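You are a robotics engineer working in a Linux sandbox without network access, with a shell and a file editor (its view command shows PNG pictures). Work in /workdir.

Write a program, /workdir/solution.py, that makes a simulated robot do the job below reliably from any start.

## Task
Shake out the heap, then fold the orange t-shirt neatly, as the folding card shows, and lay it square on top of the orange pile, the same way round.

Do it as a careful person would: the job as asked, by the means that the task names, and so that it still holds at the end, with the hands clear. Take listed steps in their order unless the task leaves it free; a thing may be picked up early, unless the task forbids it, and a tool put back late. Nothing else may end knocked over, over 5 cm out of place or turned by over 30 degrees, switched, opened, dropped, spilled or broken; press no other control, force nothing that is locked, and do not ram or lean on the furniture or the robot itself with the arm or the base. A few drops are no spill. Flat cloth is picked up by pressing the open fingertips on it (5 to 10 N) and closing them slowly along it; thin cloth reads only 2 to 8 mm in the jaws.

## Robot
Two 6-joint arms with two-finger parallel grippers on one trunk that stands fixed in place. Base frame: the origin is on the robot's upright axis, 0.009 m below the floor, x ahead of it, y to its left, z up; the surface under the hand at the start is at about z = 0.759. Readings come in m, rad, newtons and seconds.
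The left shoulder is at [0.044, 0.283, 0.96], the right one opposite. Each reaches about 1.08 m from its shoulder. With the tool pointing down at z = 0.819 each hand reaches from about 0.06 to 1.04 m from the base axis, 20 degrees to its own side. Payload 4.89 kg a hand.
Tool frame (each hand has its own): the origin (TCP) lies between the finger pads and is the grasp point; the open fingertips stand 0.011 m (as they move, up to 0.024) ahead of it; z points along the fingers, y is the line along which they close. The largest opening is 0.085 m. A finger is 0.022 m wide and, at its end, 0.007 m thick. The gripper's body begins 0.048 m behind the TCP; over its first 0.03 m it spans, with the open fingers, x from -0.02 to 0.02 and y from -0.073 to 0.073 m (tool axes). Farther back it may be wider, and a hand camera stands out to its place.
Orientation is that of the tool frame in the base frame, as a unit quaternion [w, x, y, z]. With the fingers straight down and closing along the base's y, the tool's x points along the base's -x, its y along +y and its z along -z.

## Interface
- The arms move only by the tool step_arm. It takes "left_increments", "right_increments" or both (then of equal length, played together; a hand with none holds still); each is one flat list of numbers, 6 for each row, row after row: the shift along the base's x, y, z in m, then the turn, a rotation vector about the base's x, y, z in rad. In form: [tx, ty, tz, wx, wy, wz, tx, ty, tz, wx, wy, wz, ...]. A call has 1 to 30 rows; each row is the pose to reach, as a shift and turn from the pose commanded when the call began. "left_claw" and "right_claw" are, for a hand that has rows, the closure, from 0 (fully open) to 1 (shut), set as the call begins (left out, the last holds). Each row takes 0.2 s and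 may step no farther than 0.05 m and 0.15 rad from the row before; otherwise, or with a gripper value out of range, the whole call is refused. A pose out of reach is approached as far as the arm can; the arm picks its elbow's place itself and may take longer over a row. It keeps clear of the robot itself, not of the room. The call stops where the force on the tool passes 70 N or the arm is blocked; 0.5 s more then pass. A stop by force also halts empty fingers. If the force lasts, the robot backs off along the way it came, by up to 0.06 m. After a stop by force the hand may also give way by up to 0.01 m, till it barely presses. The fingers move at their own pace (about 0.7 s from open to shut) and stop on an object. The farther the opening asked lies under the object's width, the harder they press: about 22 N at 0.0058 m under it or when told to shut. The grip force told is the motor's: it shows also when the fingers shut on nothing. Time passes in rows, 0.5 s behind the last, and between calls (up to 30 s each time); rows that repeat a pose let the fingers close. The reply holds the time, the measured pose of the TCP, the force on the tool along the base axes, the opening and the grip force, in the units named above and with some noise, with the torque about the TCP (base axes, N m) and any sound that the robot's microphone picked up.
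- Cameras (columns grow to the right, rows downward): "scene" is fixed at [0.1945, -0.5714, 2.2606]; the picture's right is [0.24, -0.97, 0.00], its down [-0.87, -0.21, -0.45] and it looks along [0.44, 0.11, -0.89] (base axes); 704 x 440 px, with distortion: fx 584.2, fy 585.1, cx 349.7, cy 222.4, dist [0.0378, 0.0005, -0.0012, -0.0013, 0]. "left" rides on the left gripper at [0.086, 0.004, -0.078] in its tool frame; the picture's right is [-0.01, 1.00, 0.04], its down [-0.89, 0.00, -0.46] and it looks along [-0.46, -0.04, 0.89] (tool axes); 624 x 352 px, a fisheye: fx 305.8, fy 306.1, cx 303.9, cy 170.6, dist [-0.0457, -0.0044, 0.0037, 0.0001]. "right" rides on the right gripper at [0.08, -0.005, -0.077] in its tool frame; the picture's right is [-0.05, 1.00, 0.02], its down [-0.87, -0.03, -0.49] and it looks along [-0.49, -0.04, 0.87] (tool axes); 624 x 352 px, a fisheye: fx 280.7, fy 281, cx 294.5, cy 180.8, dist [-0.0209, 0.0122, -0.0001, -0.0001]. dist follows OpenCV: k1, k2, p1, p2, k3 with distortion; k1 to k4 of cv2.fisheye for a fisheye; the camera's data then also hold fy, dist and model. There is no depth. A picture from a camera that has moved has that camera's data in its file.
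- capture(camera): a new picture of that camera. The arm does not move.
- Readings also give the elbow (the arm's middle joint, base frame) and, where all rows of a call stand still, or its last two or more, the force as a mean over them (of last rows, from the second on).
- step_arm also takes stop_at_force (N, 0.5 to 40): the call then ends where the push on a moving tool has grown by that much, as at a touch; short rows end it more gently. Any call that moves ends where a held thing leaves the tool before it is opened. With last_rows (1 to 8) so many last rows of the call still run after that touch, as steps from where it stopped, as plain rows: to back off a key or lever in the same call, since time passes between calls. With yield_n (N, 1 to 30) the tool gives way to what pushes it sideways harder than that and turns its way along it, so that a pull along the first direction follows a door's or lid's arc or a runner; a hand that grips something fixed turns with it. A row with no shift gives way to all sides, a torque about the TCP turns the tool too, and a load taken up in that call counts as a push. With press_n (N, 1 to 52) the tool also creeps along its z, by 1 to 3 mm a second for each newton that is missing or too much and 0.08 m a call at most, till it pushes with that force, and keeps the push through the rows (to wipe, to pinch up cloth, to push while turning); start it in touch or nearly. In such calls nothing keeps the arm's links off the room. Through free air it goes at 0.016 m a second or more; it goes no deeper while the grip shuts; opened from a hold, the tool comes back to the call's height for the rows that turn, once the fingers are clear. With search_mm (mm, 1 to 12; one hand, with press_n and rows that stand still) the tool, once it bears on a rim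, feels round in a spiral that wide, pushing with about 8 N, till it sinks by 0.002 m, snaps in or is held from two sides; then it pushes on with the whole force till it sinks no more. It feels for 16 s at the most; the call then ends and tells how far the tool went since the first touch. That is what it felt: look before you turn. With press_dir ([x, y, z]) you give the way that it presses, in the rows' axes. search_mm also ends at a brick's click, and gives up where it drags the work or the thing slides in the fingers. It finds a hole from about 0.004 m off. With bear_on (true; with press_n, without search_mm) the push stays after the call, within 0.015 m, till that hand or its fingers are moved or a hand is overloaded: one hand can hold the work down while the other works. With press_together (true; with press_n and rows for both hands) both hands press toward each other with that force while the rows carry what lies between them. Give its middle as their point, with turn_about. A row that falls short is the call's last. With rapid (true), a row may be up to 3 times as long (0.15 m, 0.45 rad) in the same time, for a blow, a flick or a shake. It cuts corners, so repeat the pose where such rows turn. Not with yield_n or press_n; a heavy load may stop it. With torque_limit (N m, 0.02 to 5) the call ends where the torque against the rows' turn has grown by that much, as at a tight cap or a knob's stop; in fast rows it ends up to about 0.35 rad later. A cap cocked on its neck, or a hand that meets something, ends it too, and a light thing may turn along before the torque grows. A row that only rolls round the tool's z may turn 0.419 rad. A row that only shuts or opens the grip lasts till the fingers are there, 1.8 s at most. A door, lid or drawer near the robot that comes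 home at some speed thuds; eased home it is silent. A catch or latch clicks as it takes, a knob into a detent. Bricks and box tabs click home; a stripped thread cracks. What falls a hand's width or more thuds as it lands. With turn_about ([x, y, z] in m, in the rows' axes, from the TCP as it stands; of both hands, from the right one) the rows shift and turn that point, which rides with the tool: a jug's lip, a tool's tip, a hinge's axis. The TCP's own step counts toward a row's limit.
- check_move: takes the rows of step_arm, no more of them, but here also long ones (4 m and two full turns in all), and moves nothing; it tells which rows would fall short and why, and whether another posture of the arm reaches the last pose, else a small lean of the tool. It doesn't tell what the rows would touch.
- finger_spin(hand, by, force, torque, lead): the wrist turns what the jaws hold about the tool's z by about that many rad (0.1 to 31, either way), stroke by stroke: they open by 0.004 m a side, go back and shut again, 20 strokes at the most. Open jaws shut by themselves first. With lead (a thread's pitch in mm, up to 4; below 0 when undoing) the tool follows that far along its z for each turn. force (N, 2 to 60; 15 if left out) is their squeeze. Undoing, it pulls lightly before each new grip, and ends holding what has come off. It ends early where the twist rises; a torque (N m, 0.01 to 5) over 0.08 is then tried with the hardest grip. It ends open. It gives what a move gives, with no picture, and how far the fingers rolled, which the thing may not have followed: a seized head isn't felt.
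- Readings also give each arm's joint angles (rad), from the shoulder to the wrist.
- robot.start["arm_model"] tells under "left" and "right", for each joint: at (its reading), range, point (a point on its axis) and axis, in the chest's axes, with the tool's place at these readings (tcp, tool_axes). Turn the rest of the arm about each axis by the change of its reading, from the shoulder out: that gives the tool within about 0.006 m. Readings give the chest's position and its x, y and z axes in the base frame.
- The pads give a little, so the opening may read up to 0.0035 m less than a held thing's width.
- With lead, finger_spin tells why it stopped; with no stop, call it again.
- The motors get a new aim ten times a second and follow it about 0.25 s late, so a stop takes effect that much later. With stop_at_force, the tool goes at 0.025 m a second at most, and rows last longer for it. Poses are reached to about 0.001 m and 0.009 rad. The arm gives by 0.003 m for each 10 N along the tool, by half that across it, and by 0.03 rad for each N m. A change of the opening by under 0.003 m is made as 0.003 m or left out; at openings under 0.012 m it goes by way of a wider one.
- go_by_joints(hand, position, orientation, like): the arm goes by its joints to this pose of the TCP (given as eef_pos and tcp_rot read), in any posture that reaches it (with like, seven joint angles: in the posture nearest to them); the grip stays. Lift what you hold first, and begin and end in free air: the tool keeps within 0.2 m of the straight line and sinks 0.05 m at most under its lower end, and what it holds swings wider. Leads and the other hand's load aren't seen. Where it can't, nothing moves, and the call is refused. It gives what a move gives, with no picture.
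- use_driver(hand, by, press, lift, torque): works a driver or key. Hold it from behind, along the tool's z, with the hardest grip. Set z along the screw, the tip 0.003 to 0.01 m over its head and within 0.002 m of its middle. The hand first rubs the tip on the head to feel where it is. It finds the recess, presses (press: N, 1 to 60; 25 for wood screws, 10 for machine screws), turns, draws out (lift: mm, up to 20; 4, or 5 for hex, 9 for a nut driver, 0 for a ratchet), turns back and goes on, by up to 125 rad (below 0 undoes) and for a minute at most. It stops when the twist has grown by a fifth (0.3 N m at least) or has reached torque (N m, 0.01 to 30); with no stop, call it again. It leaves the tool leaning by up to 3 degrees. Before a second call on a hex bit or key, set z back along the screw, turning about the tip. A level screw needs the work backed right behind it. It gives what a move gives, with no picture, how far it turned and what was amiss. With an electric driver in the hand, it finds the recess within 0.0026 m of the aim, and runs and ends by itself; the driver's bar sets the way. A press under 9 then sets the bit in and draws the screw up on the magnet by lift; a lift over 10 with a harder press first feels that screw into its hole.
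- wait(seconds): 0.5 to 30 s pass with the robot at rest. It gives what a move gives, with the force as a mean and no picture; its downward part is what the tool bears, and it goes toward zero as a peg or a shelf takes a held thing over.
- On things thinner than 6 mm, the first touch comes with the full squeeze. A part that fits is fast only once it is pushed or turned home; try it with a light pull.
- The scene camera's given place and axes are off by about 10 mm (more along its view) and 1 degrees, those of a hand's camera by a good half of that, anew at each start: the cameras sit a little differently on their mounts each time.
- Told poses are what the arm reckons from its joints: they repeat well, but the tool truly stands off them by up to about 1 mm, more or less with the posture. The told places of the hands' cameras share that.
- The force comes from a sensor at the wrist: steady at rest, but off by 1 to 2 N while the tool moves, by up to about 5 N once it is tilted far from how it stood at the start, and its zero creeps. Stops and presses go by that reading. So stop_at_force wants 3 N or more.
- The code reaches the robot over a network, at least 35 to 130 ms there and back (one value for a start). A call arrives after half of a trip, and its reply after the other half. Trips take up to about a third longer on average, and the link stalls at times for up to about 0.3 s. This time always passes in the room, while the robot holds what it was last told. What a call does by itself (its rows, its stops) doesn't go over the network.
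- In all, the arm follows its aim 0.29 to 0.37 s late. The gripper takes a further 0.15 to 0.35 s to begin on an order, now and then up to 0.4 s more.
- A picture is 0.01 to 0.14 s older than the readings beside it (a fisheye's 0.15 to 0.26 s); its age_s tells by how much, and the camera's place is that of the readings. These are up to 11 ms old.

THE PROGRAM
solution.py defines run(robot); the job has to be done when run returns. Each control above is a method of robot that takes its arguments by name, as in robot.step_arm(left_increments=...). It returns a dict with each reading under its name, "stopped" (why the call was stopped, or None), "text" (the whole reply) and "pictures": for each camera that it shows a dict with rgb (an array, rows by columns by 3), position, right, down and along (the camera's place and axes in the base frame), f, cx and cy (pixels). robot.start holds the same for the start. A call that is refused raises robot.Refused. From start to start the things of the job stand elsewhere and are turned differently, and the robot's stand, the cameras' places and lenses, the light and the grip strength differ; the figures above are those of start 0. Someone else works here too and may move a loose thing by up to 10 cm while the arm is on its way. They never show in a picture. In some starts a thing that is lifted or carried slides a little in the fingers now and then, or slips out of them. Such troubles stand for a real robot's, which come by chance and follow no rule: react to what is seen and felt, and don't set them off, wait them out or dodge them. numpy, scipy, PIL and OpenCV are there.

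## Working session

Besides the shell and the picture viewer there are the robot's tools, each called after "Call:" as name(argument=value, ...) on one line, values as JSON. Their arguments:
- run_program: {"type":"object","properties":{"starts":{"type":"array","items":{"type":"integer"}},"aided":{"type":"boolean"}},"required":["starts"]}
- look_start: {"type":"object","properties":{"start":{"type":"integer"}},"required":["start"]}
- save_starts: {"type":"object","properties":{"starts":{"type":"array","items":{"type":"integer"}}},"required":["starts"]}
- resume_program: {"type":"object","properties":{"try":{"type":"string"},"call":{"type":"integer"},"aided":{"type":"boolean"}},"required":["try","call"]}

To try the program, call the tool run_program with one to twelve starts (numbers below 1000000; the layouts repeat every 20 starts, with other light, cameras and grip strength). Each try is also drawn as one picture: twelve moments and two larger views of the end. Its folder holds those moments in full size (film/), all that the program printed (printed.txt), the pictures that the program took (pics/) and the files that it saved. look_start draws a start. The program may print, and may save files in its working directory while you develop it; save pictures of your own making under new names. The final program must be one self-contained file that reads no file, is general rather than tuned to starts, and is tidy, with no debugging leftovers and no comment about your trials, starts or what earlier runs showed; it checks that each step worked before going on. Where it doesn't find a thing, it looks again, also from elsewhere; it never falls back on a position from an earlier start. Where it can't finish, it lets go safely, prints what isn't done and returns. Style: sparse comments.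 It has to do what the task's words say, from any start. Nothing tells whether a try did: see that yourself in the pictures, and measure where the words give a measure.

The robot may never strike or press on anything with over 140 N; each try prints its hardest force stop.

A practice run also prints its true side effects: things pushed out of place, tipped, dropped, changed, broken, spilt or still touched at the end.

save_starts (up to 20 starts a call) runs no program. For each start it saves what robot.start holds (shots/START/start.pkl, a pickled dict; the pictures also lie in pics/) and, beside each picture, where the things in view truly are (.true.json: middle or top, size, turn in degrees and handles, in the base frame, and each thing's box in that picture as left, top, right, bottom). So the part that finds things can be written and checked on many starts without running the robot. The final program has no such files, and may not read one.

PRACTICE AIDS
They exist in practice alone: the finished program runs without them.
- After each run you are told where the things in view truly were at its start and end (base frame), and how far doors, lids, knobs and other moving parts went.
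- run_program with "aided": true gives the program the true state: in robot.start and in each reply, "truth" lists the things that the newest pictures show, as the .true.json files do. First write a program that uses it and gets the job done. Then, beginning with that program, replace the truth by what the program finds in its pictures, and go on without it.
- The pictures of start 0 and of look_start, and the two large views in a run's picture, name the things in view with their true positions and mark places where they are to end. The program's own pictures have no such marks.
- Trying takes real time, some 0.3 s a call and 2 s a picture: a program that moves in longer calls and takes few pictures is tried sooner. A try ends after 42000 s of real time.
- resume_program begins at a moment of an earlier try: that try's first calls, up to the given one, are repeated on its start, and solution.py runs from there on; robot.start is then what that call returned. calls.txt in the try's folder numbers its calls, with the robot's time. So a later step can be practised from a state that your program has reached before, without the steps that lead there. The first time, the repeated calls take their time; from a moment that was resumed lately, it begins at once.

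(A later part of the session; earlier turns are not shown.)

```bash
cd /workdir/dev && ls && wc -l cam.py mot.py see.py pile.py shape.py reach.py dbg.py work.py job.py && cat work.py
```

```text
b.sh
cam.py
dbg.py
e1.py
e2.py
e3.py
e4.py
ex.sh
fake.py
feas.py
job.py
job_old.py
kin.py
last.sh
layouts.pkl
lib.py
mk.sh
mklib.sh
mont.py
mot.py
notes.py
pile.py
piles.pkl
piles.py
reach.py
res.py
see.py
shape.py
show.py
st3d.py
t1.py
t2.py
t3.py
t4.py
t5.py
t6.py
util.py
views.py
work.py
x1.py
x2.py
x3.py
x4.py
x5.py
x6.py
xc.py
   43 cam.py
  247 mot.py
  171 see.py
   44 pile.py
  230 shape.py
  193 reach.py
   51 dbg.py
  227 work.py
  252 job.py
 1458 total


class Bench:
    """Looking at cloth on the table and handling it."""

    def __init__(self, robot):
        self.hands = Hands(robot)
        self.park = dict(self.hands.at)
        self.table = self.home = None

    def travel(self, goal, opening=None):
        """Go to the goal by the order of moves that keeps the arms well apart."""
        H = self.hands
        goal = {**H.at, **goal}
        for _ in range(3):
            routes = [[goal]] + [[{h: goal[h]}, goal] for h in HANDS]
            routes += [[{h: self.park[h]}, {**goal, h: self.park[h]}, goal] for h in HANDS]
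            apart = 0.12 * unit(goal["left"][:2] - goal["right"][:2])
            routes += [r + [{h: moved(goal[h], SIDE[h] * apart) for h in HANDS}, goal] for r in ([], [self.park])]
            enough = min(0.04, H.gap(H.at), H.gap(goal)) - 0.005
            route = next((r for r in routes if H.least_gap(r) >= enough), None) or max(routes, key=H.least_gap)
            if H.least_gap(route) < min(-0.005, H.gap(H.at) - 0.005):
                break
            if H.move(*route, opening=opening):
                return
            say(H, 'TRAVEL FAILED')
            H.move({h: moved(s, 0.06 * unit(self.park[h][:2] - s[:2]), 0.03) for h, s in H.at.items()})
        raise Trouble("the way is blocked")

    def carry(self, *legs, **opts):
        H = self.hands
        if not H.move(*legs, **opts) or min(H.width(h) for h in HANDS if h in legs[-1]) < EMPTY:
            say(H, 'CARRY FAILED')
            raise Trouble("the t-shirt slipped or the way was blocked")

    def look_from(self, s):
        self.travel({"left": self.park["left"], "right": s}, OPENING)
        return self.hands.look("right")

    def survey(self):
        """Find the table, the heap and the pile, feel the table's height and true up the right camera."""
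        H, pics = self.hands, []
        for left, right in ((0.27, -0.35), (0.1, -0.6), (0.45, -0.15)):
            for x, lean in ((0.36, -0.1), (0.54, 0.1)):
                self.travel({"left": state((x, left), 1.275, 0, (lean, 0)), "right": state((x, right), 1.275, 0, (lean, 0))})
                pics += [H.look(h) for h in HANDS]
            T = Table(pics, 0.75)
            plan = Plan((0.15, -1.1), (1.15, 0.6), 0.004)
            colour, seen = mosaic(plan, pics, T.z + 0.03, T)
            blobs = orange_blobs(plan, colour, seen & (T.inside(plan.xy) > 0.01))
            if len(blobs) > 1 and max(b["print"] for b in blobs) > 0.001:
                break
        else:
            raise Trouble("the orange heap and the orange pile are not both in sight")
        pile = max(blobs, key=lambda b: b["print"])
        self.around = max((b for b in blobs if b is not pile), key=lambda b: b["tone"])["middle"]
        note('blobs', [(b["middle"], round(b["print"], 4), round(b["tone"], 2)) for b in blobs], T.contrast)
        self.park = {"left": state((0.42, max(T.base((0.2, 0))[1] + 0.16, 0.25)), 1.0, -0.8),
                     "right": state((0.45, min(-0.4, T.base((0.2, -0.7))[1])), 1.1, 0.5)}
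        spots = T.base(list(product((0.28, 0.2, 0.4), (-0.45, -0.35, -0.55))))
        spot = max(spots, key=lambda p: min(0.24, *(np.linalg.norm(b["middle"] - p) for b in blobs)))
        self.table = T = Table(pics, self.feel(spot))
        self.reach = Reach(H, T)
        guess = Rect(pile["middle"], 0, 0.2, 0.2)
        for _ in range(3):
            cloth = self.measure(guess, 0.015, 0.037).face
            middle = np.r_[cloth.middle, T.z + 0.037]
            near = [self.look_from(H.facing("right", middle + [0, aside, 0], distance, yaw)) for distance, yaw, aside in
                    ((0.55, 0, 0.2), (0.32, 0, 0), (0.35, -1.5, 0), (0.55, -1.5, 0), (0.55, 0, -0.1), (0.55, 1.5, 0), (0.35, 1.5, 0))]
            found = calibrate(near, middle)
            if found and cloth.print > 0.001:
                break
        else:
            raise Trouble("the print on the pile cannot be made out")
        H.fix["right"], self.top = found[0], found[1] - T.z
        pickle.dump(dict(pics=slim(pics), calib=slim(near), z=T.z, pile=middle, table=vars(T)), open('survey.pkl', 'wb'))
        self.pile = self.measure(Box(cloth, heading(cloth.middle - cloth.plan.xy[cloth.pale].mean(0))), 0.015, self.top)
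        note('TOP', self.top, 'rms', found[2])

    def feel(self, spot):
        H, opening = self.hands, 0.02
        self.travel({"left": self.park["left"], "right": state(spot, 0.95, 0.5)}, opening)
        H.move({"right": state(spot, 0.79, 0.5)})
        untouched = H.move({"right": state(spot, 0.71, 0.5)}, stop_at_force=4)
        z = H.pose("right")[0][2] - tip_ahead(opening)
        H.move(H.shifted(["right"], (0, 0, 0.2)), opening=OPENING)
        if untouched:
            raise Trouble("the table cannot be felt")
        return z

    def view(self):
        """The t-shirt's outline; where it is not at its last place, the whole table is searched."""
        H, T = self.hands, self.table
        for around in [self.around, *T.base([(0.3, -0.25), (0.5, -0.4), (0.3, -0.7)])]:
            pics, cloth = [], None
            out = unit(around - H.arm["right"].base[:2])
            targets = [around - 0.12 * out, around + 0.12 * out]
            plan = Plan(around - 0.42, around + 0.42, 0.002)
            while targets and len(pics) < 5:
                pics.append(self.look_from(H.facing("right", np.r_[targets.pop(0), T.z], 0.5, heading(out))))
                if not targets:
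                    cloth = find_cloth(plan, pics, T.z + 0.003, T, self.pile.beyond(plan.xy) > 0.03)
                    if cloth and len(cloth.cut_off) > 5:
                        targets.append(cloth.cut_off[len(cloth.cut_off) // 2])
            keep(self, 'view', pics, T.z + 0.003, cloth)
            if cloth:
                self.around = cloth.middle
                return cloth
        raise Trouble("the t-shirt is not in sight")

    def measure(self, guess, low, top, other=None):
        """The box of folded cloth, seen from over two opposite corners, where its thickness does not show."""
        H, T = self.hands, self.table
        for _ in range(3):
            plan = Plan(guess.middle - 0.27, guess.middle + 0.27, 0.0015)
            free = True if other is None else other.beyond(plan.xy) > 0.02
            out = heading(guess.middle - H.arm["right"].base[:2])
            a, b = min(guess.corners[::2], guess.corners[1::2], key=lambda c: abs((c[0] - c[1]) @ toward(out)))
            yaw = out + wrap(2 * (heading(a - b) - out) + np.pi) / 2
            pics = [self.look_from(H.camera_at("right", np.r_[p, T.z + 0.42], yaw)) for p in (a, guess.middle, b)]
            cloth, face = find_cloth(plan, pics, T.z + low, T, free), find_cloth(plan, pics[1:2], T.z + top, T, free)
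            keep(self, 'box', pics, T.z + top, cloth)
            if not (cloth and face):
                raise Trouble("the folded cloth is not where it was")
            last, guess = guess, Box(cloth, guess.angle, face)
            note('BOX', guess.middle, guess.angle, guess.size, guess.excess, guess.fill, 'print', face.print * 1e4)
            if np.abs(guess.corners - last.corners).max() < 0.04:
                break
        return guess

    def hover(self, goal, opening, cloth):
        """Go over the cloth, and see that it still lies where it did."""
        H, T = self.hands, self.table
        self.travel({**self.park, **{h: moved(s, z=0.13) for h, s in goal.items()}}, opening)
        plan = Plan(cloth.middle - 0.45, cloth.middle + 0.45, 0.004)
        w = warmth_map(plan, [H.look(h) for h in goal], T.z + 0.003, T)
        was = cloth.plan.sample(cloth.depth, plan.xy) > 0.008
        bare = morph(w < 0.1, cv2.MORPH_OPEN, 0.03 / plan.res) & was
        note('HOVER', bare.sum() * plan.res**2 * 1e4)
        if bare.sum() * plan.res**2 > 0.0008:
            raise Missed("the cloth has been moved")

    def pinch(self, grips, cloth, opening, gather=False, thick=0.002):
        """Press the open fingertips on the cloth and close them. To gather, they start half an
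        opening farther out and slide in, so that closing does not drag the rest of the cloth."""
        H = self.hands
        inward = {h: left_of(toward(s[3])) * np.sign((cloth.middle - s[:2]) @ left_of(toward(s[3]))) for h, s in grips.items()}
        slide = {h: gather * inward[h] * opening / 2 for h in grips}
        start = {h: moved(s, -slide[h]) for h, s in grips.items()}
        over = lambda height: {h: moved(s, z=height + dip(H.arm[h].within_reach(s), opening)) for h, s in start.items()}
        self.hover(over(0.02), opening, cloth)
        for force in (6, 8, 10):
            H.move(over(thick + 0.025), dict(over(thick), step=0.013), opening=opening)
            H.move(*[over(thick)] * 3, {h: moved(s, slide[h]) for h, s in over(thick).items()}, press_n=force)
            say(H, 'press')
            H.move(*H.stay(start), press_n=force, opening=0)
            say(H, 'shut')
            start = {h: moved(s, 0.006 * unit(cloth.middle - s[:2])) for h, s in start.items() if H.width(h) < 0.0011}
            if not start:
                return
            opening += 0.008
            H.move(H.shifted(start, (0, 0, 0.02)), opening=opening)
        self.let_go()
        raise Missed("the fingers got no hold of the cloth")

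    def put(self, legs, step):
        """Carry the cloth along the legs, let go, and stroke the held edge out flat."""
        H = self.hands
        opening = 0.016 + max(0.006, *(H.width(h) for h in legs[-1]))
        last = {h: moved(s, z=dip(H.arm[h].within_reach(s), opening)) for h, s in legs[-1].items()}
        self.carry(*(dict(leg, step=step) for leg in legs[:-1] + [last]))
        say(H, 'laid')
        away = {h: left_of(toward(s[3])) * np.sign((s[:2] - legs[-2][h][:2]) @ left_of(toward(s[3]))) for h, s in last.items()}
        if not H.move(last, last, dict({h: moved(s, 0.04 * away[h]) for h, s in last.items()}, step=0.015),
                      {h: moved(s, 0.045 * away[h], 0.13) for h, s in last.items()}, opening=opening):
            self.let_go()
        say(H, 'released')

    def let_go(self):
        """Lower what the hands hold, open them and raise them clear."""
        H, z = self.hands, self.table.z
        level = lambda h, to: moved(H.at[h], z=to - H.at[h][2])
        holding = [h for h in HANDS if EMPTY < H.width(h) < 0.016]
        if holding:
            H.move({h: level(h, min(H.at[h][2], z + 0.1)) for h in holding})
        apart = 0.03 * unit(H.at["left"][:2] - H.at["right"][:2])
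        H.move(*H.stay(HANDS, 2), {h: moved(level(h, max(H.at[h][2], z + 0.2)), SIDE[h] * apart) for h in HANDS},
               opening={h: max(0.03, H.width(h)) for h in HANDS})

    def slide(self, box, goal, top):
        """Press the open fingertips lightly on folded cloth and slide it over the table."""
        H, turn = self.hands, wrap(goal.angle - box.angle)
        options = []
        for h, closing in product(HANDS, box.axes.T):
            a = self.reach.grip(box.middle, top - TIP + tip_ahead(OPENING), closing)
            strain, way = self.reach.alone(h, [a, state(goal.middle, a[2], a[3] + turn)], (0, 0))
            tilt = max(np.linalg.norm(H.arm[h].within_reach(s) - s) for s in way)
            options.append((strain + 3 * tilt + 0.2 * abs(closing @ box.axes[:, 0]) + 0.05 * SIDE[h], h, way))
        _, h, (a, b) = min(options, key=lambda o: o[0])
        self.hover({h: a}, OPENING, box.cloth)
        H.move({h: moved(a, z=0.02)}, {h: moved(a, z=-0.008), "step": 0.012})
        H.move(*H.stay([h], 4), press_n=4)
        say(H, 'press')
        H.move({h: moved(b, z=H.at[h][2] - b[2]), "step": 0.035})
        say(H, 'press2')
        H.move(H.shifted([h], (0, 0, 0.12)))

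    def push(self, box, goal):
        """Push a pile along by its side with the open fingers."""
        H, turn, way = self.hands, wrap(goal.angle - box.angle), goal.middle - box.middle
        bearing = heading(way) - box.angle - turn / 2
        skew = wrap(4 * bearing) / 4
        inward = toward(bearing - skew)
        aside = np.clip(push_point(skew, turn, np.linalg.norm(way)), -0.02, 0.02)
        contact = aside * left_of(inward) - (np.abs(inward) @ box.size / 2 + 0.009) * inward
        path = []
        for t in np.linspace(0, 1, 7):
            place = box.on_arc(goal, t)
            s = self.reach.grip(place.middle + place.axes @ contact, 0.004, place.axes @ inward, 0.15)
            s[3] = place.angle + bearing - skew
            path.append(moved(s, z=dip(s, OPENING)))
        path = self.reach.alone("right", [moved(path[0], -0.03 * box.axes @ inward), *path, moved(path[-1], -0.02 * goal.axes @ inward)])[1]
        path = [moved(s, z=dip(H.arm["right"].within_reach(s), OPENING) - dip(s, OPENING)) for s in path]
        self.hover({"right": path[0]}, OPENING, box.cloth)
        H.move({"right": path[0]}, *({"right": s, "step": 0.03} for s in path[1:]))
        say(H, 'press3')
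        H.move(H.shifted(["right"], (0, 0, 0.15)))
```

```bash
cd /workdir/dev && cat job.py
```

```text
class Job(Bench):
    def __init__(self, robot):
        super().__init__(robot)
        self.beds, self.shaken = {}, False

    def bed(self, way=1):
        if way not in self.beds:
            self.beds[way] = choose_bed(self.reach, way, self.pile)
            note('BED', way, self.beds[way].cost, self.beds[way].origin, heading(self.beds[way].axes[:, 0]))
        return self.beds[way]

    def held(self, bed, u, height, half, lean=0.0):
        """Both hands over the bed, with the yaws that are nearest to those they have."""
        legs = dict(zip(HANDS, bed.held(u, height, half, lean)))
        for h, s in legs.items():
            s[3] += np.pi * np.round((self.hands.at[h][3] - s[3]) / np.pi)
        return legs

    def shake(self, hands):
        H = self.hands
        low, high = H.shifted(hands, (0, 0, -0.1)), H.shifted(hands, (0, 0, 0))
        self.carry(*[low, high] * 3, high, rapid=True)
        self.shaken = True

    def plan_lift(self, cloth, a, b, edge):
        """Legs from a pinch at two places to the hands hanging over the bed: (strain, legs)."""
        R, bed = self.reach, self.bed()
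        inward = left_of(unit(b - a))
        inward = inward * np.sign((cloth.middle - a) @ inward + 1e-9)
        grips = [R.grip(cloth.edge_spot(p, inward) if edge else cloth.spot(p, inward, PINCH / 2), 0, inward) for p in (a, b)]
        options = []
        for left, right in (grips, grips[::-1]):
            turn = wrap(heading(bed.axes[:, 1]) - heading(left - right))
            ends = [np.r_[s[:3], left[3] + turn, 0, 0] for s in bed.held(0.25, 0.5, 0.14)]
            strain, legs = R.together([left, ends[0]], [right, ends[1]])
            options.append((strain + 0.1 * abs(turn), legs))
        return min(options, key=lambda o: o[0])

    def lift(self, legs, cloth, edge):
        """Pinch with both hands, lift, and spread them until the cloth is taut; gives half their distance."""
        H, bed = self.hands, self.bed()
        self.pinch(legs[0], cloth, PINCH, edge, 0.003 if edge else 0.006)
        across = legs[0]["left"][:2] - legs[0]["right"][:2]
        slack = np.clip(np.linalg.norm(across) / 2 - 0.1, 0, 0.015)
        half = max(0.1, np.linalg.norm(across) / 2 - slack)
        self.carry({h: moved(legs[0][h], -SIDE[h] * slack * unit(across), 0.15) for h in HANDS},
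                   {h: np.r_[s[:3], legs[1][h][3], 0, 0] for h, s in zip(HANDS, bed.held(0.25, 0.52, half))})
        self.around = bed.at(0.2, 0)
        H.move(self.held(bed, 0.25, 0.52, 0.26), stop_at_force=3)
        half = np.linalg.norm(H.at["left"][:2] - H.at["right"][:2]) / 2 - 0.006
        say(H, 'spread %.3f' % (2 * half))
        self.carry(self.held(bed, 0.25, 0.52, half))
        return half

    def shake_out(self, legs, cloth, edge):
        bed, half = self.bed(), self.lift(legs, cloth, edge)
        self.shake(HANDS)
        drop = 0.33 if half > 0.19 else 0.4
        self.put([self.held(bed, drop + 0.06, drop + 0.02, half), self.held(bed, 0.08, 0.06, half), self.held(bed, 0.02, 0.008, half, LEAN)], 0.047)

    def lay_in_line(self, h):
        """Shake the cloth in one hand and lay it down in a line across the bed."""
        bed = self.bed()
        at = lambda v, height: {h: state(bed.at(0.17, SIDE[h] * v), self.table.z + height, -SIDE[h] * 0.1)}
        self.carry({h: moved(self.hands.at[h], z=max(0, self.table.z + 0.4 - self.hands.at[h][2]))})
        self.travel({**self.park, **at(-0.1, 0.55)})
        self.around = bed.at(0.17, 0)
        self.shake([h])
        self.put([at(-0.22, 0.45), at(0.16, 0.06), at(0.2, 0.012)], 0.047)

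    def draw_out(self, cloth):
        R, options = self.reach, []
        for tip, h in product(cloth.tips(), HANDS):
            closing = left_of(unit(tip - cloth.middle))
            strain, way = R.alone(h, [R.grip(cloth.spot(tip, closing, PINCH / 2), 0, closing)])
            options.append((strain - 20 * np.linalg.norm(tip - cloth.middle), h, way[0]))
        _, h, grip = min(options, key=lambda o: o[0])
        self.pinch({h: grip}, cloth, PINCH, thick=0.008)
        self.lay_in_line(h)

    def lay_by_hem(self, legs, cloth):
        """Hang the t-shirt by its hem and lay it down; where the print shows, the other way round."""
        H, T = self.hands, self.table
        half = self.lift(legs, cloth, True)
        if not self.shaken:
            self.shake(HANDS)
        for way in (1, -1):
            bed = self.bed(way)
            self.carry(self.held(bed, 0.49, 0.43, half), dict(self.held(bed, 0.17, 0.17, half, 0.3), step=0.035))
            plan = Plan(bed.at(0.3, 0) - 0.32, bed.at(0.3, 0) + 0.32, 0.003)
            pics = [H.look(h) for h in HANDS]
            lying = find_cloth(plan, pics, T.z + 0.003, T, ((plan.xy - bed.origin) @ bed.axes[:, 0] > 0.22) & (self.pile.beyond(plan.xy) > 0.06))
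            note('HALF', lying and lying.print * 1e4)
            if way < 0 or not lying or lying.print < 0.0008:
                break
            self.carry(self.held(bed, 0.3, 0.52, half))
        self.put([self.held(bed, 0.07, 0.06, half, 0.3), self.held(bed, 0.02, 0.006, half, LEAN)], 0.035)
        self.around = bed.at(0.21, 0)

    def spread_out(self):
        """Work on the heap until the t-shirt lies flat and face down."""
        lifts = 0
        for _ in range(12):
            cloth = self.view()
            if self.shaken and cloth.area > 0.105 and cloth.print < 0.0008:
                fit = Fit(cloth)
                note('FIT', fit.miss, fit.rest)
                if fit.rest < 0.008:
                    return cloth, fit
            overtime(self)
            hems = cloth.hems(2 * CUT["hem"][1])
            note('hems', [round(h[0], 1) for h in hems[:3]])
            try:
                if hems and hems[0][0] < 4:
                    strain, legs = self.plan_lift(cloth, *hems[0][1:], True)
                    note('hem strain', strain)
                    if strain < 2.5:
                        self.lay_by_hem(legs, cloth)
                        continue
                if lifts == 0:
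                    strain, legs = self.plan_lift(cloth, *cloth.ends(), False)
                else:
                    tips, options = cloth.tips(), []
                    for a, b in zip(tips, np.roll(tips, 1, 0)):
                        strain, legs = self.plan_lift(cloth, a, b, True)
                        options.append((strain + 8 * abs(np.linalg.norm(a - b) - 0.31) - self.table.own(a + b)[0], strain, legs))
                    _, strain, legs = min(options, key=lambda o: o[0])
                note('strain', strain)
                if strain < 2.5 and (lifts == 0 or (cloth.area > 0.05 and lifts < 3)):
                    self.shake_out(legs, cloth, lifts > 0)
                    lifts += 1
                else:
                    self.draw_out(cloth)
                    lifts = 0
            except Missed:
                continue
        raise Trouble("the t-shirt does not lie flat")

    def fold(self, cloth, grips, line, floor, thick):
        R = self.reach
        strain, legs = R.share(*(R.flip(cloth.edge_spot(p, inward), inward, line, floor, LEAN) for p, inward in grips))
        note('strain', strain)
        self.pinch(legs[0], cloth, PINCH, True, thick)
        self.put(legs[1:], 0.02)

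    def fold_side(self, fit, side):
        cloth, half = self.view(), self.pile.width / 2
        v = fit.model[:, 1]
        miss = fit.follow(cloth, v > (0.02 - half if side > 0 else -1))
        note('follow', miss)
        a, b = fit.at(0.02, side * (half - 0.005)), fit.at(0.4, side * (half + 0.005))
        along = unit(b - a)
        inward = -side * left_of(along)
        if miss > 0.01 or (side > 0 and ((cloth.edge - a) @ inward).max() > 2 * half + 0.035):
            raise Trouble("the first side is not folded in")
        grips = [(fit.point("hem", side), inward), (fit.point("sleeve", side), turn2(side * 0.5) @ inward)]
        self.fold(cloth, grips, (a, along), 0.013 if side > 0 else 0.01, 0.003)

    def fold_hem(self, angle):
        cloth = self.view()
        strip = Box(cloth, angle)
        note('STRIP', strip.size, strip.excess, strip.fill)
        if abs(strip.width - self.pile.width) > 0.024 or strip.excess > 0.025 or strip.length < 1.85 * self.pile.length:
            raise Trouble("the sides are not folded in squarely")
        grips = [(strip.at(0, s * 0.05), strip.axes[:, 0]) for s in (1, -1)]
        self.fold(cloth, grips, (strip.at(strip.length - self.pile.length, 0), strip.axes[:, 1]), 0.02, 0.005)
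        return self.pile.placed(strip.at(strip.length - self.pile.length / 2, 0), strip.angle)

    def neat(self, box):
        return np.abs(box.size - self.pile.size).max() < 0.024 and box.excess < 0.016 and box.fill > 0.92

    def see_packet(self):
        self.packet = self.measure(self.packet, 0.003, 0.02, self.pile)
        self.around = self.packet.middle
        if not self.neat(self.packet):
            raise Trouble("the t-shirt is not folded neatly")

    def see_pile(self):
        self.pile = self.measure(self.pile, 0.015, self.top, self.packet)

    def stack(self):
        """Bring the packet and the pile within reach of both hands, and turn the packet over onto the pile."""
        R = self.reach
        self.see_packet()
        self.see_pile()
        station = choose_station(R, self.home or self.pile, self.top)
        berth = choose_berth(R, self.packet, self.pile, station, self.top)
        note('PLAN', station.middle, station.angle, berth.middle, berth.angle)
        if not self.packet.near(berth, 0.04):
            self.slide(self.packet, berth, 0.02)
            self.packet = berth
        if not self.pile.near(station, 0.03):
            self.slide(self.pile, station, self.top)
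            self.home, self.pile = self.home or self.pile, station
            self.beds.clear()
        self.see_packet()
        self.see_pile()
        strain, legs = R.turn_over(self.packet, 0, self.packet.placed(self.pile.middle, self.pile.angle), self.top)
        note('strain', strain)
        if strain > 6:
            raise Missed("both hands cannot reach the packet and the pile")
        self.pinch(legs[0], self.packet.cloth, 0.04, thick=0.001)
        self.carry(*(dict(leg, step=0.04) for leg in legs[1:4]))
        self.put(legs[4:], 0.03)

    def check_stack(self):
        """See that the t-shirt lies square on the pile, with its print showing as the pile's did."""
        pile = self.pile
        box = self.measure(pile, 0.015, self.top + 0.022)
        note('OVER', pile.beyond(box.cloth.edge).max(), pile.beyond(box.corners).max(), 'print', box.face.print / pile.face.print)
        verdict(self)
        return box

    def push_home(self, box):
        for _ in range(3):
            if self.home is None or box.near(self.home, 0.02):
                break
            self.push(box, self.home)
            box = self.measure(self.home, 0.015, self.top + 0.022)
            verdict(self)

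    def work(self):
        cloth, fit = self.spread_out()
        for side in (-1, 1):
            again(self.fold_side, fit, side)
        self.packet = again(self.fold_hem, heading(fit.axes[:, 0]))
        again(self.stack)
        self.push_home(self.check_stack())


def again(step, *args):
    for _ in range(2):
        try:
            return step(*args)
        except Missed:
            note('MISSED')
            continue
    return step(*args)


def run(robot):
    job = Job(robot)
    try:
        job.survey()
        job.work()
        final(job)
        job.travel(job.park)
    except Exception:
        note(traceback.format_exc())
        print(traceback.format_exc()[-200:])
```

```bash
cd /workdir/dev && cat mot.py shape.py
```

```text
HANDS = ("left", "right")
SIDE = {"left": 1, "right": -1}
TIP = 0.024
OPENING = 0.085
PINCH = 0.028
EMPTY = 0.0006


class Trouble(Exception):
    pass


class Missed(Trouble):
    """A step did not begin, so it can be tried again after a new look."""


def rotv(v):
    return cv2.Rodrigues(np.array(v, float))[0]


def unit(v):
    return np.asarray(v, float) / (np.linalg.norm(v) + 1e-12)


def cross(a, b):
    return np.array([a[1] * b[2] - a[2] * b[1], a[2] * b[0] - a[0] * b[2], a[0] * b[1] - a[1] * b[0]])


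def heading(v):
    return np.arctan2(v[1], v[0])


def toward(a):
    return np.array([np.cos(a), np.sin(a)])


def wrap(a):
    return (a + np.pi) % (2 * np.pi) - np.pi


def down(yaw=0.0, lean=(0.0, 0.0)):
    """Fingers down, turned by yaw; the tips lean toward the level vector lean by its length."""
    return rotv([lean[1], -lean[0], 0]) @ rotv([0, 0, yaw]) @ np.diag([-1.0, 1.0, -1.0])


def state(xy, z, yaw=0.0, lean=(0.0, 0.0)):
    """A hand's state: the place of its shut fingertips, its yaw and its lean."""
    return np.array([xy[0], xy[1], z, yaw, lean[0], lean[1]], float)


def tool_pose(s):
    R = down(s[3], s[4:])
    return s[:3] - TIP * R[:, 2], R


def moved(s, xy=(0.0, 0.0), z=0.0):
    return s + np.r_[xy, z, 0, 0, 0]


def tip_ahead(width):
    return np.sqrt(0.057**2 - max(width / 2 - 0.006, 0) ** 2) - 0.033


def dip(s, opening):
    """How far the lowest corner of the open fingers lies under the state's place."""
    R = down(s[3], s[4:])
    return (opening / 2 + 0.007) * abs(R[2, 1]) + 0.011 * abs(R[2, 0]) + (TIP - tip_ahead(opening)) * R[2, 2]


class Arm:
    """Closed-form posture of one arm, in the elbow-up branch that it starts in."""

    def __init__(self, model, chest):
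        pt = np.array(model["point"]) + chest
        across = np.array(model["axis"][1])
        flat = lambda v: np.linalg.norm(v - across * (v @ across))
        self.base = pt[0]
        self.upper, self.fore = flat(pt[3] - pt[1]), flat(pt[4] - pt[3])
        self.side = (pt[5] - pt[0]) @ across
        self.link = np.linalg.norm(np.cross(pt[6] - pt[5], model["axis"][6]))
        self.tool = abs((np.array(model["tcp"]) + chest - pt[5]) @ np.array(model["axis"][6]))

    def posture(self, s):
        p, R = tool_pose(s)
        z = R[:, 2]
        wrist = p - self.tool * z
        d = wrist - self.base
        pan = heading(d) - np.arcsin(np.clip(self.side / np.hypot(d[0], d[1]), -1, 1))
        out, across = np.array([np.cos(pan), np.sin(pan), 0]), np.array([-np.sin(pan), np.cos(pan), 0])
        link = unit(cross(z, across))
        knuckle = wrist - self.link * link
        end = knuckle - self.side * across
        a, b = (end - self.base) @ out, (end - self.base)[2]
        span = np.hypot(a, b)
        up = np.arctan2(b, a) + np.arccos(np.clip((self.upper**2 + span**2 - self.fore**2) / (2 * self.upper * span), -1, 1))
        elbow = self.base + self.upper * (np.cos(up) * out + [0, 0, np.sin(up)])
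        shift = self.side * across
        links = [(self.base + shift, elbow + shift, 0.062), (elbow + shift, elbow, 0.062), (elbow, end, 0.048),
                 (end - 0.1 * shift, knuckle, 0.05), (knuckle, wrist, 0.05), (wrist, p - 0.09 * z, 0.046),
                 (p + R @ [0.04, 0, -0.1], p + R @ [0.085, 0, -0.088], 0.03),
                 (p + R @ [0, -0.04, -0.06], p + R @ [0, 0.04, -0.06], 0.022), (p - 0.05 * z, p + 0.01 * z, 0.02)]
        roll = s[3] - pan + wrap(np.arctan2(cross(link, R[:, 0]) @ z, -link @ R[:, 0]) - s[3] + pan)
        room = min(span - 0.18, a - 0.065, np.hypot(*wrist[:2]) - 0.28)
        return dict(spare=self.upper + self.fore - span, room=room, links=links, roll=roll)

    def within_reach(self, s):
        """The state with as much lean added, outward or inward, as the arm needs to get there."""
        fits = lambda q: q["spare"] >= 0.015 and q["room"] >= 0
        q = self.posture(s)
        if fits(q):
            return s
        out = np.r_[0, 0, 0, 0, unit(s[:2] - self.base[:2])] * np.sign(q["room"])
        lo, hi = 0.0, 1.15
        for _ in range(9):
            mid = (lo + hi) / 2
            lo, hi = (lo, mid) if fits(self.posture(s + mid * out)) else (mid, hi)
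        return s + hi * out

    def spheres(self, s):
        links = self.posture(s)["links"]
        t = np.linspace(0, 1, 9)[:, None]
        return np.vstack([a + t * (b - a) for a, b, _ in links]), np.repeat([r for _, _, r in links], len(t))


class Hands:
    def __init__(self, robot):
        self.robot, self.now = robot, robot.start
        self.arm = {h: Arm(self.now["arm_model"][h], np.array(self.now["chest position"])) for h in HANDS}
        self.at, self.aim, self.mount, self.fix = {}, {}, {}, {}
        for h in HANDS:
            p, R = self.pose(h)
            pic = self.now["pictures"][h]
            self.mount[h] = R.T @ (pic["position"] - p), R.T @ cam_axes(pic).T
            self.at[h], self.fix[h] = np.zeros(6), np.zeros(6)
            self.resync(h)

    def pose(self, h):
        w, x, y, z = self.now[h + "_tcp_rot"]
        return np.array(self.now[h + "_eef_pos"], float), Rot.from_quat([x, y, z, w]).as_matrix()

    def width(self, h):
        return self.now[h + "_grip_width"]

    def force(self, h):
        return np.array(self.now[h + "_contact_force"], float)

    def resync(self, h, sink=0.0):
        p, R = self.pose(h)
        p = p + sink * R[:, 2]
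        lean = unit(R[:2, 2]) * np.arccos(np.clip(-R[2, 2], -1, 1))
        yaw = heading(-(rotv([lean[1], -lean[0], 0]).T @ R)[:, 0])
        self.aim[h] = p, R
        self.at[h] = np.r_[p + TIP * R[:, 2], self.at[h][3] + wrap(yaw - self.at[h][3]), lean]

    def gap(self, states):
        (a, ra), (b, rb) = (self.arm[h].spheres(self.arm[h].within_reach(states[h])) for h in HANDS)
        return (np.linalg.norm(a[:, None] - b, axis=-1) - ra[:, None] - rb).min()

    def least_gap(self, legs, start=None, samples=8):
        at, gaps = start or self.at, [1.0]
        for leg in legs:
            to = {**at, **leg}
            gaps += [self.gap({h: at[h] + t * (to[h] - at[h]) for h in HANDS}) for t in np.arange(1, samples + 1) / samples]
            at = to
        return min(gaps)

    def rows(self, legs, step, turn):
        """Tool poses for each row along straight legs; a leg may give its own step length."""
        at = {h: self.at[h] for h in HANDS if any(h in leg for leg in legs)}
        last = {h: self.aim[h] for h in at}
        rows = []
        for leg in legs:
            to = {h: np.asarray(leg.get(h, at[h]), float) for h in at}
            poses = lambda t: {h: tool_pose(self.arm[h].within_reach(at[h] + t * (to[h] - at[h]))) for h in at}
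            size = lambda a, b, d: max(max(np.linalg.norm(a[h][0] - b[h][0]) / d, Rot.from_matrix(a[h][1] @ b[h][1].T).magnitude() / turn) for h in at)
            ts = np.linspace(0, 1, 9)
            way = [poses(t) for t in ts]
            cost = np.r_[0, np.cumsum([size(a, b, leg.get("step", step)) + 1e-6 for a, b in zip(way, way[1:])])]
            n = int(np.ceil(cost[-1]))
            for t in np.interp(np.arange(1, n + 1) * cost[-1] / n, cost, ts):
                row = poses(t)
                parts = int(np.ceil(size(last, row, step) / 1.04 + 1e-9))
                for f in np.arange(1, parts + 1) / parts:
                    rows.append({h: (last[h][0] + f * (row[h][0] - last[h][0]),
                                     rotv(f * Rot.from_matrix(row[h][1] @ last[h][1].T).as_rotvec()) @ last[h][1]) for h in at})
                last = row
            at = to
        return rows, at

    def move(self, *legs, opening=None, **opts):
        """Go through the legs; tells whether the hands got to the end of them."""
        gain = 3 if opts.get("rapid") else 1
        rows, end = self.rows(legs, 0.047 * gain, 0.14 * gain)
        while rows:
            turns = [max(Rot.from_matrix(row[h][1] @ self.aim[h][1].T).magnitude() for h in row) for row in rows[:30]]
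            n = next((i for i, a in enumerate(turns) if a > 2.9), len(turns))
            part, rows = rows[:n], rows[n:]
            args = {h + "_increments": [float(v) for row in part for v in
                                        (*(row[h][0] - self.aim[h][0]), *Rot.from_matrix(row[h][1] @ self.aim[h][1].T).as_rotvec())]
                    for h in end}
            if opening is not None:
                widths = opening if isinstance(opening, dict) else dict.fromkeys(end, opening)
                args.update({h + "_claw": float(np.clip(1 - w / OPENING, 0, 1)) for h, w in widths.items()})
            self.now = self.robot.step_arm(**args, **opts)
            self.aim.update(part[-1])
            short = "out of reach" in self.now["text"] and any(np.linalg.norm(self.pose(h)[0] - self.aim[h][0]) > 0.006 for h in end)
            if self.now["stopped"] or short or "press_n" in opts:
                for h in end:
                    self.resync(h, 0.0003 * opts.get("press_n", 0))
                return not (self.now["stopped"] or short)
        self.at.update(end)
        return True

    def shifted(self, hands, by):
        return {h: self.at[h] + np.r_[by, 0, 0, 0] for h in hands}

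    def stay(self, hands, n=1):
        return [{h: self.at[h] for h in hands}] * n

    def look(self, h):
        pic = dict(self.robot.capture(camera=h)["pictures"][h], camera=h)
        pic["tool"] = (*self.pose(h), self.width(h))
        pic["told"] = np.array(pic["position"], float), cam_axes(pic)
        return corrected(pic, self.fix[h])

    def facing(self, h, target, distance, yaw=0.0, lean=(0.0, 0.0)):
        """The state in which the clear part of the hand's picture is centred on the target."""
        R = down(yaw, lean)
        place, axes = self.mount[h]
        tip = np.asarray(target) - R @ (place + distance * unit(axes @ [0, -0.22, 1]) - [0, 0, TIP])
        return state(tip, tip[2], yaw, lean)

    def camera_at(self, h, place, yaw):
        """The state in which the hand's camera looks straight down from the place."""
        lean = -0.27 * toward(yaw)
        tip = place - down(yaw, lean) @ (self.mount[h][0] - [0, 0, TIP])
        return state(tip, tip[2], yaw, lean)


def corrected(pic, fix):
    """The picture's camera data with a correction of the mount (shift and turn in tool axes)."""
    R = pic["tool"][1]
    position, axes = pic["told"]
    right, below, along = axes @ rotv(R @ fix[3:]).T
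    return dict(pic, position=position + R @ fix[:3], right=right, down=below, along=along)


# Half the outline of a flat t-shirt: (up from the hem, out from the middle).
CUT = {"hem": (0, 0.16), "armpit": (0.26, 0.16), "cuff": (0.243, 0.192), "sleeve": (0.325, 0.24),
       "shoulder": (0.39, 0.14), "collar": (0.42, 0.052)}
OUTLINE = np.array([(u, -v) for u, v in CUT.values()] + [(0.407, 0)] + list(CUT.values())[::-1])


def resample(polygon, step):
    closed = np.vstack([polygon, polygon[:1]])
    if np.sum(closed[:-1, 0] * closed[1:, 1] - closed[:-1, 1] * closed[1:, 0]) < 0:
        closed = closed[::-1]
    s = np.r_[0, np.cumsum(np.linalg.norm(np.diff(closed, axis=0), axis=1))]
    t = np.linspace(0, s[-1], max(8, int(s[-1] / step)), endpoint=False)
    return np.c_[np.interp(t, s, closed[:, 0]), np.interp(t, s, closed[:, 1])]


def normals(points, reach=1):
    d = np.roll(points, -reach, 0) - np.roll(points, reach, 0)
    return np.c_[d[:, 1], -d[:, 0]] / (np.linalg.norm(d, axis=1, keepdims=True) + 1e-12)


def left_of(v):
    return np.array([-v[1], v[0]])


def rigid(a, b, w):
    """The turn and shift that bring the points a nearest to b."""
    ma, mb = w @ a / w.sum(), w @ b / w.sum()
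    c = ((a - ma) * w[:, None]).T @ (b - mb)
    R = turn2(np.arctan2(c[0, 1] - c[1, 0], c[0, 0] + c[1, 1]))
    return R, mb - R @ ma


class Cloth:
    """The shirt as it is seen from above."""

    def __init__(self, plan, mask, pale, cut_off):
        self.plan, self.mask, self.pale, self.cut_off = plan, mask, pale, plan.xy[cut_off]
        self.print = pale.sum() * plan.res**2
        self.area, self.middle = mask.sum() * plan.res**2, plan.xy[mask].mean(0)
        self.edge = resample(ndimage.gaussian_filter1d(plan.outline(mask), 1.5, axis=0, mode="wrap"), 0.005)
        self.normal = normals(self.edge)
        self.depth = cv2.distanceTransform(mask.astype(np.uint8), cv2.DIST_L2, 5) * plan.res

    def corners(self):
        """Outward corners of the outline as (index, how far the outline turns there), sharpest first."""
        e = self.edge
        a, b = e - np.roll(e, 8, 0), np.roll(e, -8, 0) - e
        turn = np.arctan2(a[:, 0] * b[:, 1] - a[:, 1] * b[:, 0], (a * b).sum(1))
        peaks = np.flatnonzero((turn == ndimage.maximum_filter1d(turn, 13, mode="wrap")) & (turn > 0.5))
        return sorted(((i, turn[i]) for i in peaks), key=lambda c: -c[1])

    def run(self, i, j):
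        n = len(self.edge)
        return self.edge[(i + np.arange((j - i) % n + 1)) % n]

    def hems(self, width):
        """Straight edges as long as the hem with square, straight sides: (misfit, corner, corner)."""
        found = []
        corners = [i for i, turn in self.corners() if turn > 0.8]
        for i in corners:
            for j in corners:
                a, b = self.edge[i], self.edge[j]
                length = np.linalg.norm(b - a)
                if not 0.87 * width < length < 1.08 * width:
                    continue
                along = unit(b - a)
                inward = left_of(along)
                misfit = ((length / width - 0.98) / 0.06) ** 2 + (np.abs((self.run(i, j) - a) @ inward).max() / 0.02) ** 2
                skews = []
                for side in (self.run(i - 30, i - 5)[::-1], self.run(j + 5, j + 30)):
                    d = unit(side[-1] - side[0])
                    skews.append(np.arctan2(d @ along, d @ inward))
                    misfit += 0.5 * (np.abs((side - side[0]) @ left_of(d)).max() / 0.012) ** 2
                misfit += (np.mean(skews) / 0.25) ** 2 + ((skews[0] - skews[1]) / 0.3) ** 2
                found.append((misfit, a, b))
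        return sorted(found, key=lambda f: f[0])

    def spot(self, target, closing, reach):
        """The place nearest to the target at which both pads, reach to either side, rest on cloth."""
        xy = self.plan.xy[self.depth > 0.006]
        pads = [a * reach * closing + b * 0.011 * left_of(closing) for a in (-1, 1) for b in (-1, 0, 1)]
        off = sum(self.plan.sample(self.mask, xy + pad) < 0.5 for pad in pads)
        return xy[np.argmin(np.linalg.norm(xy - target, axis=1) + 0.006 * off)]

    def edge_spot(self, target, inward):
        """Where a gathering pinch ends that begins with its outer pad just off the edge."""
        return self.spot(target, inward, PINCH / 2 - 0.005) + inward * PINCH / 2

    def ends(self):
        e = self.edge
        return e[list(np.unravel_index(np.linalg.norm(e[:, None] - e, axis=-1).argmax(), (len(e), len(e))))]

    def tips(self):
        """The corners of the largest quadrangle in the outline."""
        hull = cv2.convexHull(self.edge.astype(np.float32))[:, 0].astype(float)
        d = hull[:, None] - hull
        area = d[:, :, None, 0] * d[:, None, :, 1] - d[:, :, None, 1] * d[:, None, :, 0]
        i, j = np.unravel_index((area.max(2) - area.min(2)).argmax(), area.shape[:2])
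        return hull[[i, area[i, j].argmax(), j, area[i, j].argmin()]]


class Fit:
    """The t-shirt's outline, laid on the seen one and bent to follow it."""

    def __init__(self, cloth):
        self.model = model = resample(OUTLINE, 0.008)
        self.seen = np.c_[cloth.edge, 0.02 * cloth.normal]
        self.tree = cKDTree(self.seen)
        tries = []
        for a in np.arange(0, 2 * np.pi, np.pi / 8):
            R = turn2(a)
            shift = cloth.middle - R @ model.mean(0)
            for reach in (0.05, 0.04, 0.03, 0.03, 0.02, 0.02, 0.015, 0.015, 0.015):
                goal, w, miss = self.match(model @ R.T + shift, reach)
                R, shift = rigid(model, goal, w)
            tries.append((miss, R, shift))
        self.miss, self.axes, self.shift = min(tries, key=lambda t: t[0])
        straight = self.line = model @ self.axes.T + self.shift
        K = self.kernel(model)
        for reach in (0.04, 0.04, 0.03, 0.03, 0.02, 0.02, 0.015, 0.015, 0.01, 0.01, 0.01, 0.01):
            goal, w, self.rest = self.match(self.line, reach)
            self.pull = np.linalg.solve(K + np.diag((0.5 * reach) ** 2 / (w + 1e-6)), goal - straight)
            self.line = straight + K @ self.pull

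    def kernel(self, q):
        d2 = ((q[:, None] - self.model) ** 2).sum(-1)
        return 0.015**2 * np.exp(-d2 / (2 * 0.2**2)) + 0.007**2 * np.exp(-d2 / (2 * 0.07**2))

    def match(self, line, reach):
        own = np.c_[line, 0.02 * normals(line)]
        d, j = self.tree.query(own)
        e, i = cKDTree(own).query(self.seen)
        w, back = 1 / (1 + (d / reach) ** 2) ** 2, 0.6 / (1 + (e / reach) ** 2) ** 2
        total = self.seen[j, :2] * w[:, None]
        np.add.at(total, i, self.seen[:, :2] * back[:, None])
        np.add.at(w, i, back)
        return total / w[:, None], w, (np.minimum(d, 0.04).mean() + np.minimum(e, 0.04).mean()) / 2

    def at(self, u, v):
        q = np.array([[u, v]], float)
        return (q @ self.axes.T + self.shift + self.kernel(q) @ self.pull)[0]

    def point(self, name, side):
        return self.at(CUT[name][0], side * CUT[name][1])

    def follow(self, cloth, part):
        """Move along with the given part of the outline."""
        tree = cKDTree(np.c_[cloth.edge, 0.02 * cloth.normal])
        for reach in np.geomspace(0.12, 0.005, 40):
            d, j = tree.query(np.c_[self.line, 0.02 * normals(self.line)][part])
            R, shift = rigid(self.line[part], cloth.edge[j], 1 / (1 + (d / reach) ** 2) ** 2)
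            self.line, self.pull = self.line @ R.T + shift, self.pull @ R.T
            self.axes, self.shift = R @ self.axes, R @ self.shift + shift
        return np.median(d)


class Rect:
    """The place of a folded garment: u runs from the middle of its foot toward the collar, v to the left."""

    def __init__(self, middle, angle, length, width):
        self.middle, self.angle, self.axes = middle, angle, turn2(angle)
        self.length, self.width, self.size = length, width, np.array([length, width])
        self.corners = middle + np.array([[-1, -1], [1, -1], [1, 1], [-1, 1]]) * self.size / 2 @ self.axes.T
        self.edge = resample(self.corners, 0.01)

    def at(self, u, v):
        return self.middle + self.axes @ [u - self.length / 2, v]

    def placed(self, middle, angle):
        return Rect(middle, angle, self.length, self.width)

    def on_arc(self, goal, t):
        """The place at the share t of an evenly curved way to the goal."""
        turn = wrap(goal.angle - self.angle)
        chord = t * np.sinc(t * turn / (2 * np.pi)) / np.sinc(turn / (2 * np.pi))
        return self.placed(self.middle + chord * turn2((t - 1) * turn / 2) @ (goal.middle - self.middle), self.angle + t * turn)

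    def near(self, other, distance):
        return np.linalg.norm(self.middle - other.middle) + 0.1 * abs(wrap(self.angle - other.angle)) < distance

    def beyond(self, points):
        return (np.abs((points - self.middle) @ self.axes) - self.size / 2).max(-1)


class Box(Rect):
    """The rectangle that fits a cloth, with its collar end roughly in the given direction."""

    def __init__(self, cloth, angle, face=None):
        n = normals(cloth.edge, 3)
        angle += np.angle(np.exp(4j * (heading(n.T) - angle)).mean()) / 4
        q, n = cloth.edge @ turn2(angle), n @ turn2(angle)
        lo, hi = (np.array([np.median(q[s * n[:, k] >= min(0.9, (s * n[:, k]).max()), k]) for k in (0, 1)]) for s in (-1, 1))
        super().__init__(turn2(angle) @ (lo + hi) / 2, angle, *(hi - lo))
        self.cloth, self.face, self.excess = cloth, face, self.beyond(cloth.edge).max()
        self.fill = cloth.area / (self.length * self.width)


def warmth_map(plan, pics, z, table):
    """The least warmth that any of the pictures shows at each cell; infinite where none shows it."""
    top = table.inside(plan.xy) > 0.003
    w = np.full(plan.shape, np.inf)
    for pic in pics:
        rgb, inside = plan.draw(pic, z)
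        bare = top & (inside > 3) & (warmth(rgb) < 0.2)
        if bare.sum() > 200:
            warm = warmth(cv2.GaussianBlur(balanced(rgb, bare), (0, 0), 0.0013 / plan.res))
            w = np.where(inside > 3, np.minimum(w, warm), w)
    return np.where(top, w, 0)


def find_cloth(plan, pics, z, table, where=True):
    """The largest patch that is orange cloth in every picture that shows it."""
    w = np.where(where, warmth_map(plan, pics, z, table), 0)
    seen = np.isfinite(w)
    w[~seen] = 0
    strong = morph(w > max(0.27, 0.7 * np.percentile(w, 99)), cv2.MORPH_OPEN, 0.004 / plan.res)
    if strong.sum() * plan.res**2 < 0.006:
        return None
    labels = ndimage.label(morph(w > 0.15, cv2.MORPH_OPEN, 0.004 / plan.res) & morph(strong, cv2.MORPH_DILATE, 0.03 / plan.res))[0]
    rough = labels == np.argmax(np.bincount(labels[strong]))
    tone = np.median(w[rough])
    orange = morph(rough, cv2.MORPH_DILATE, 0.004 / plan.res) & (w > 0.42 * tone)
    closed = ndimage.binary_fill_holes(morph(orange, cv2.MORPH_CLOSE, 0.012 / plan.res))
    mask = ndimage.binary_fill_holes(orange | morph(closed, cv2.MORPH_ERODE, 0.004 / plan.res))
    if mask.sum() * plan.res**2 < 0.008:
        return None
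    pale = morph(mask, cv2.MORPH_ERODE, 0.012 / plan.res) & seen & (w < 0.55 * tone)
    return Cloth(plan, mask, pale, mask & morph(~seen, cv2.MORPH_DILATE, 2))
```

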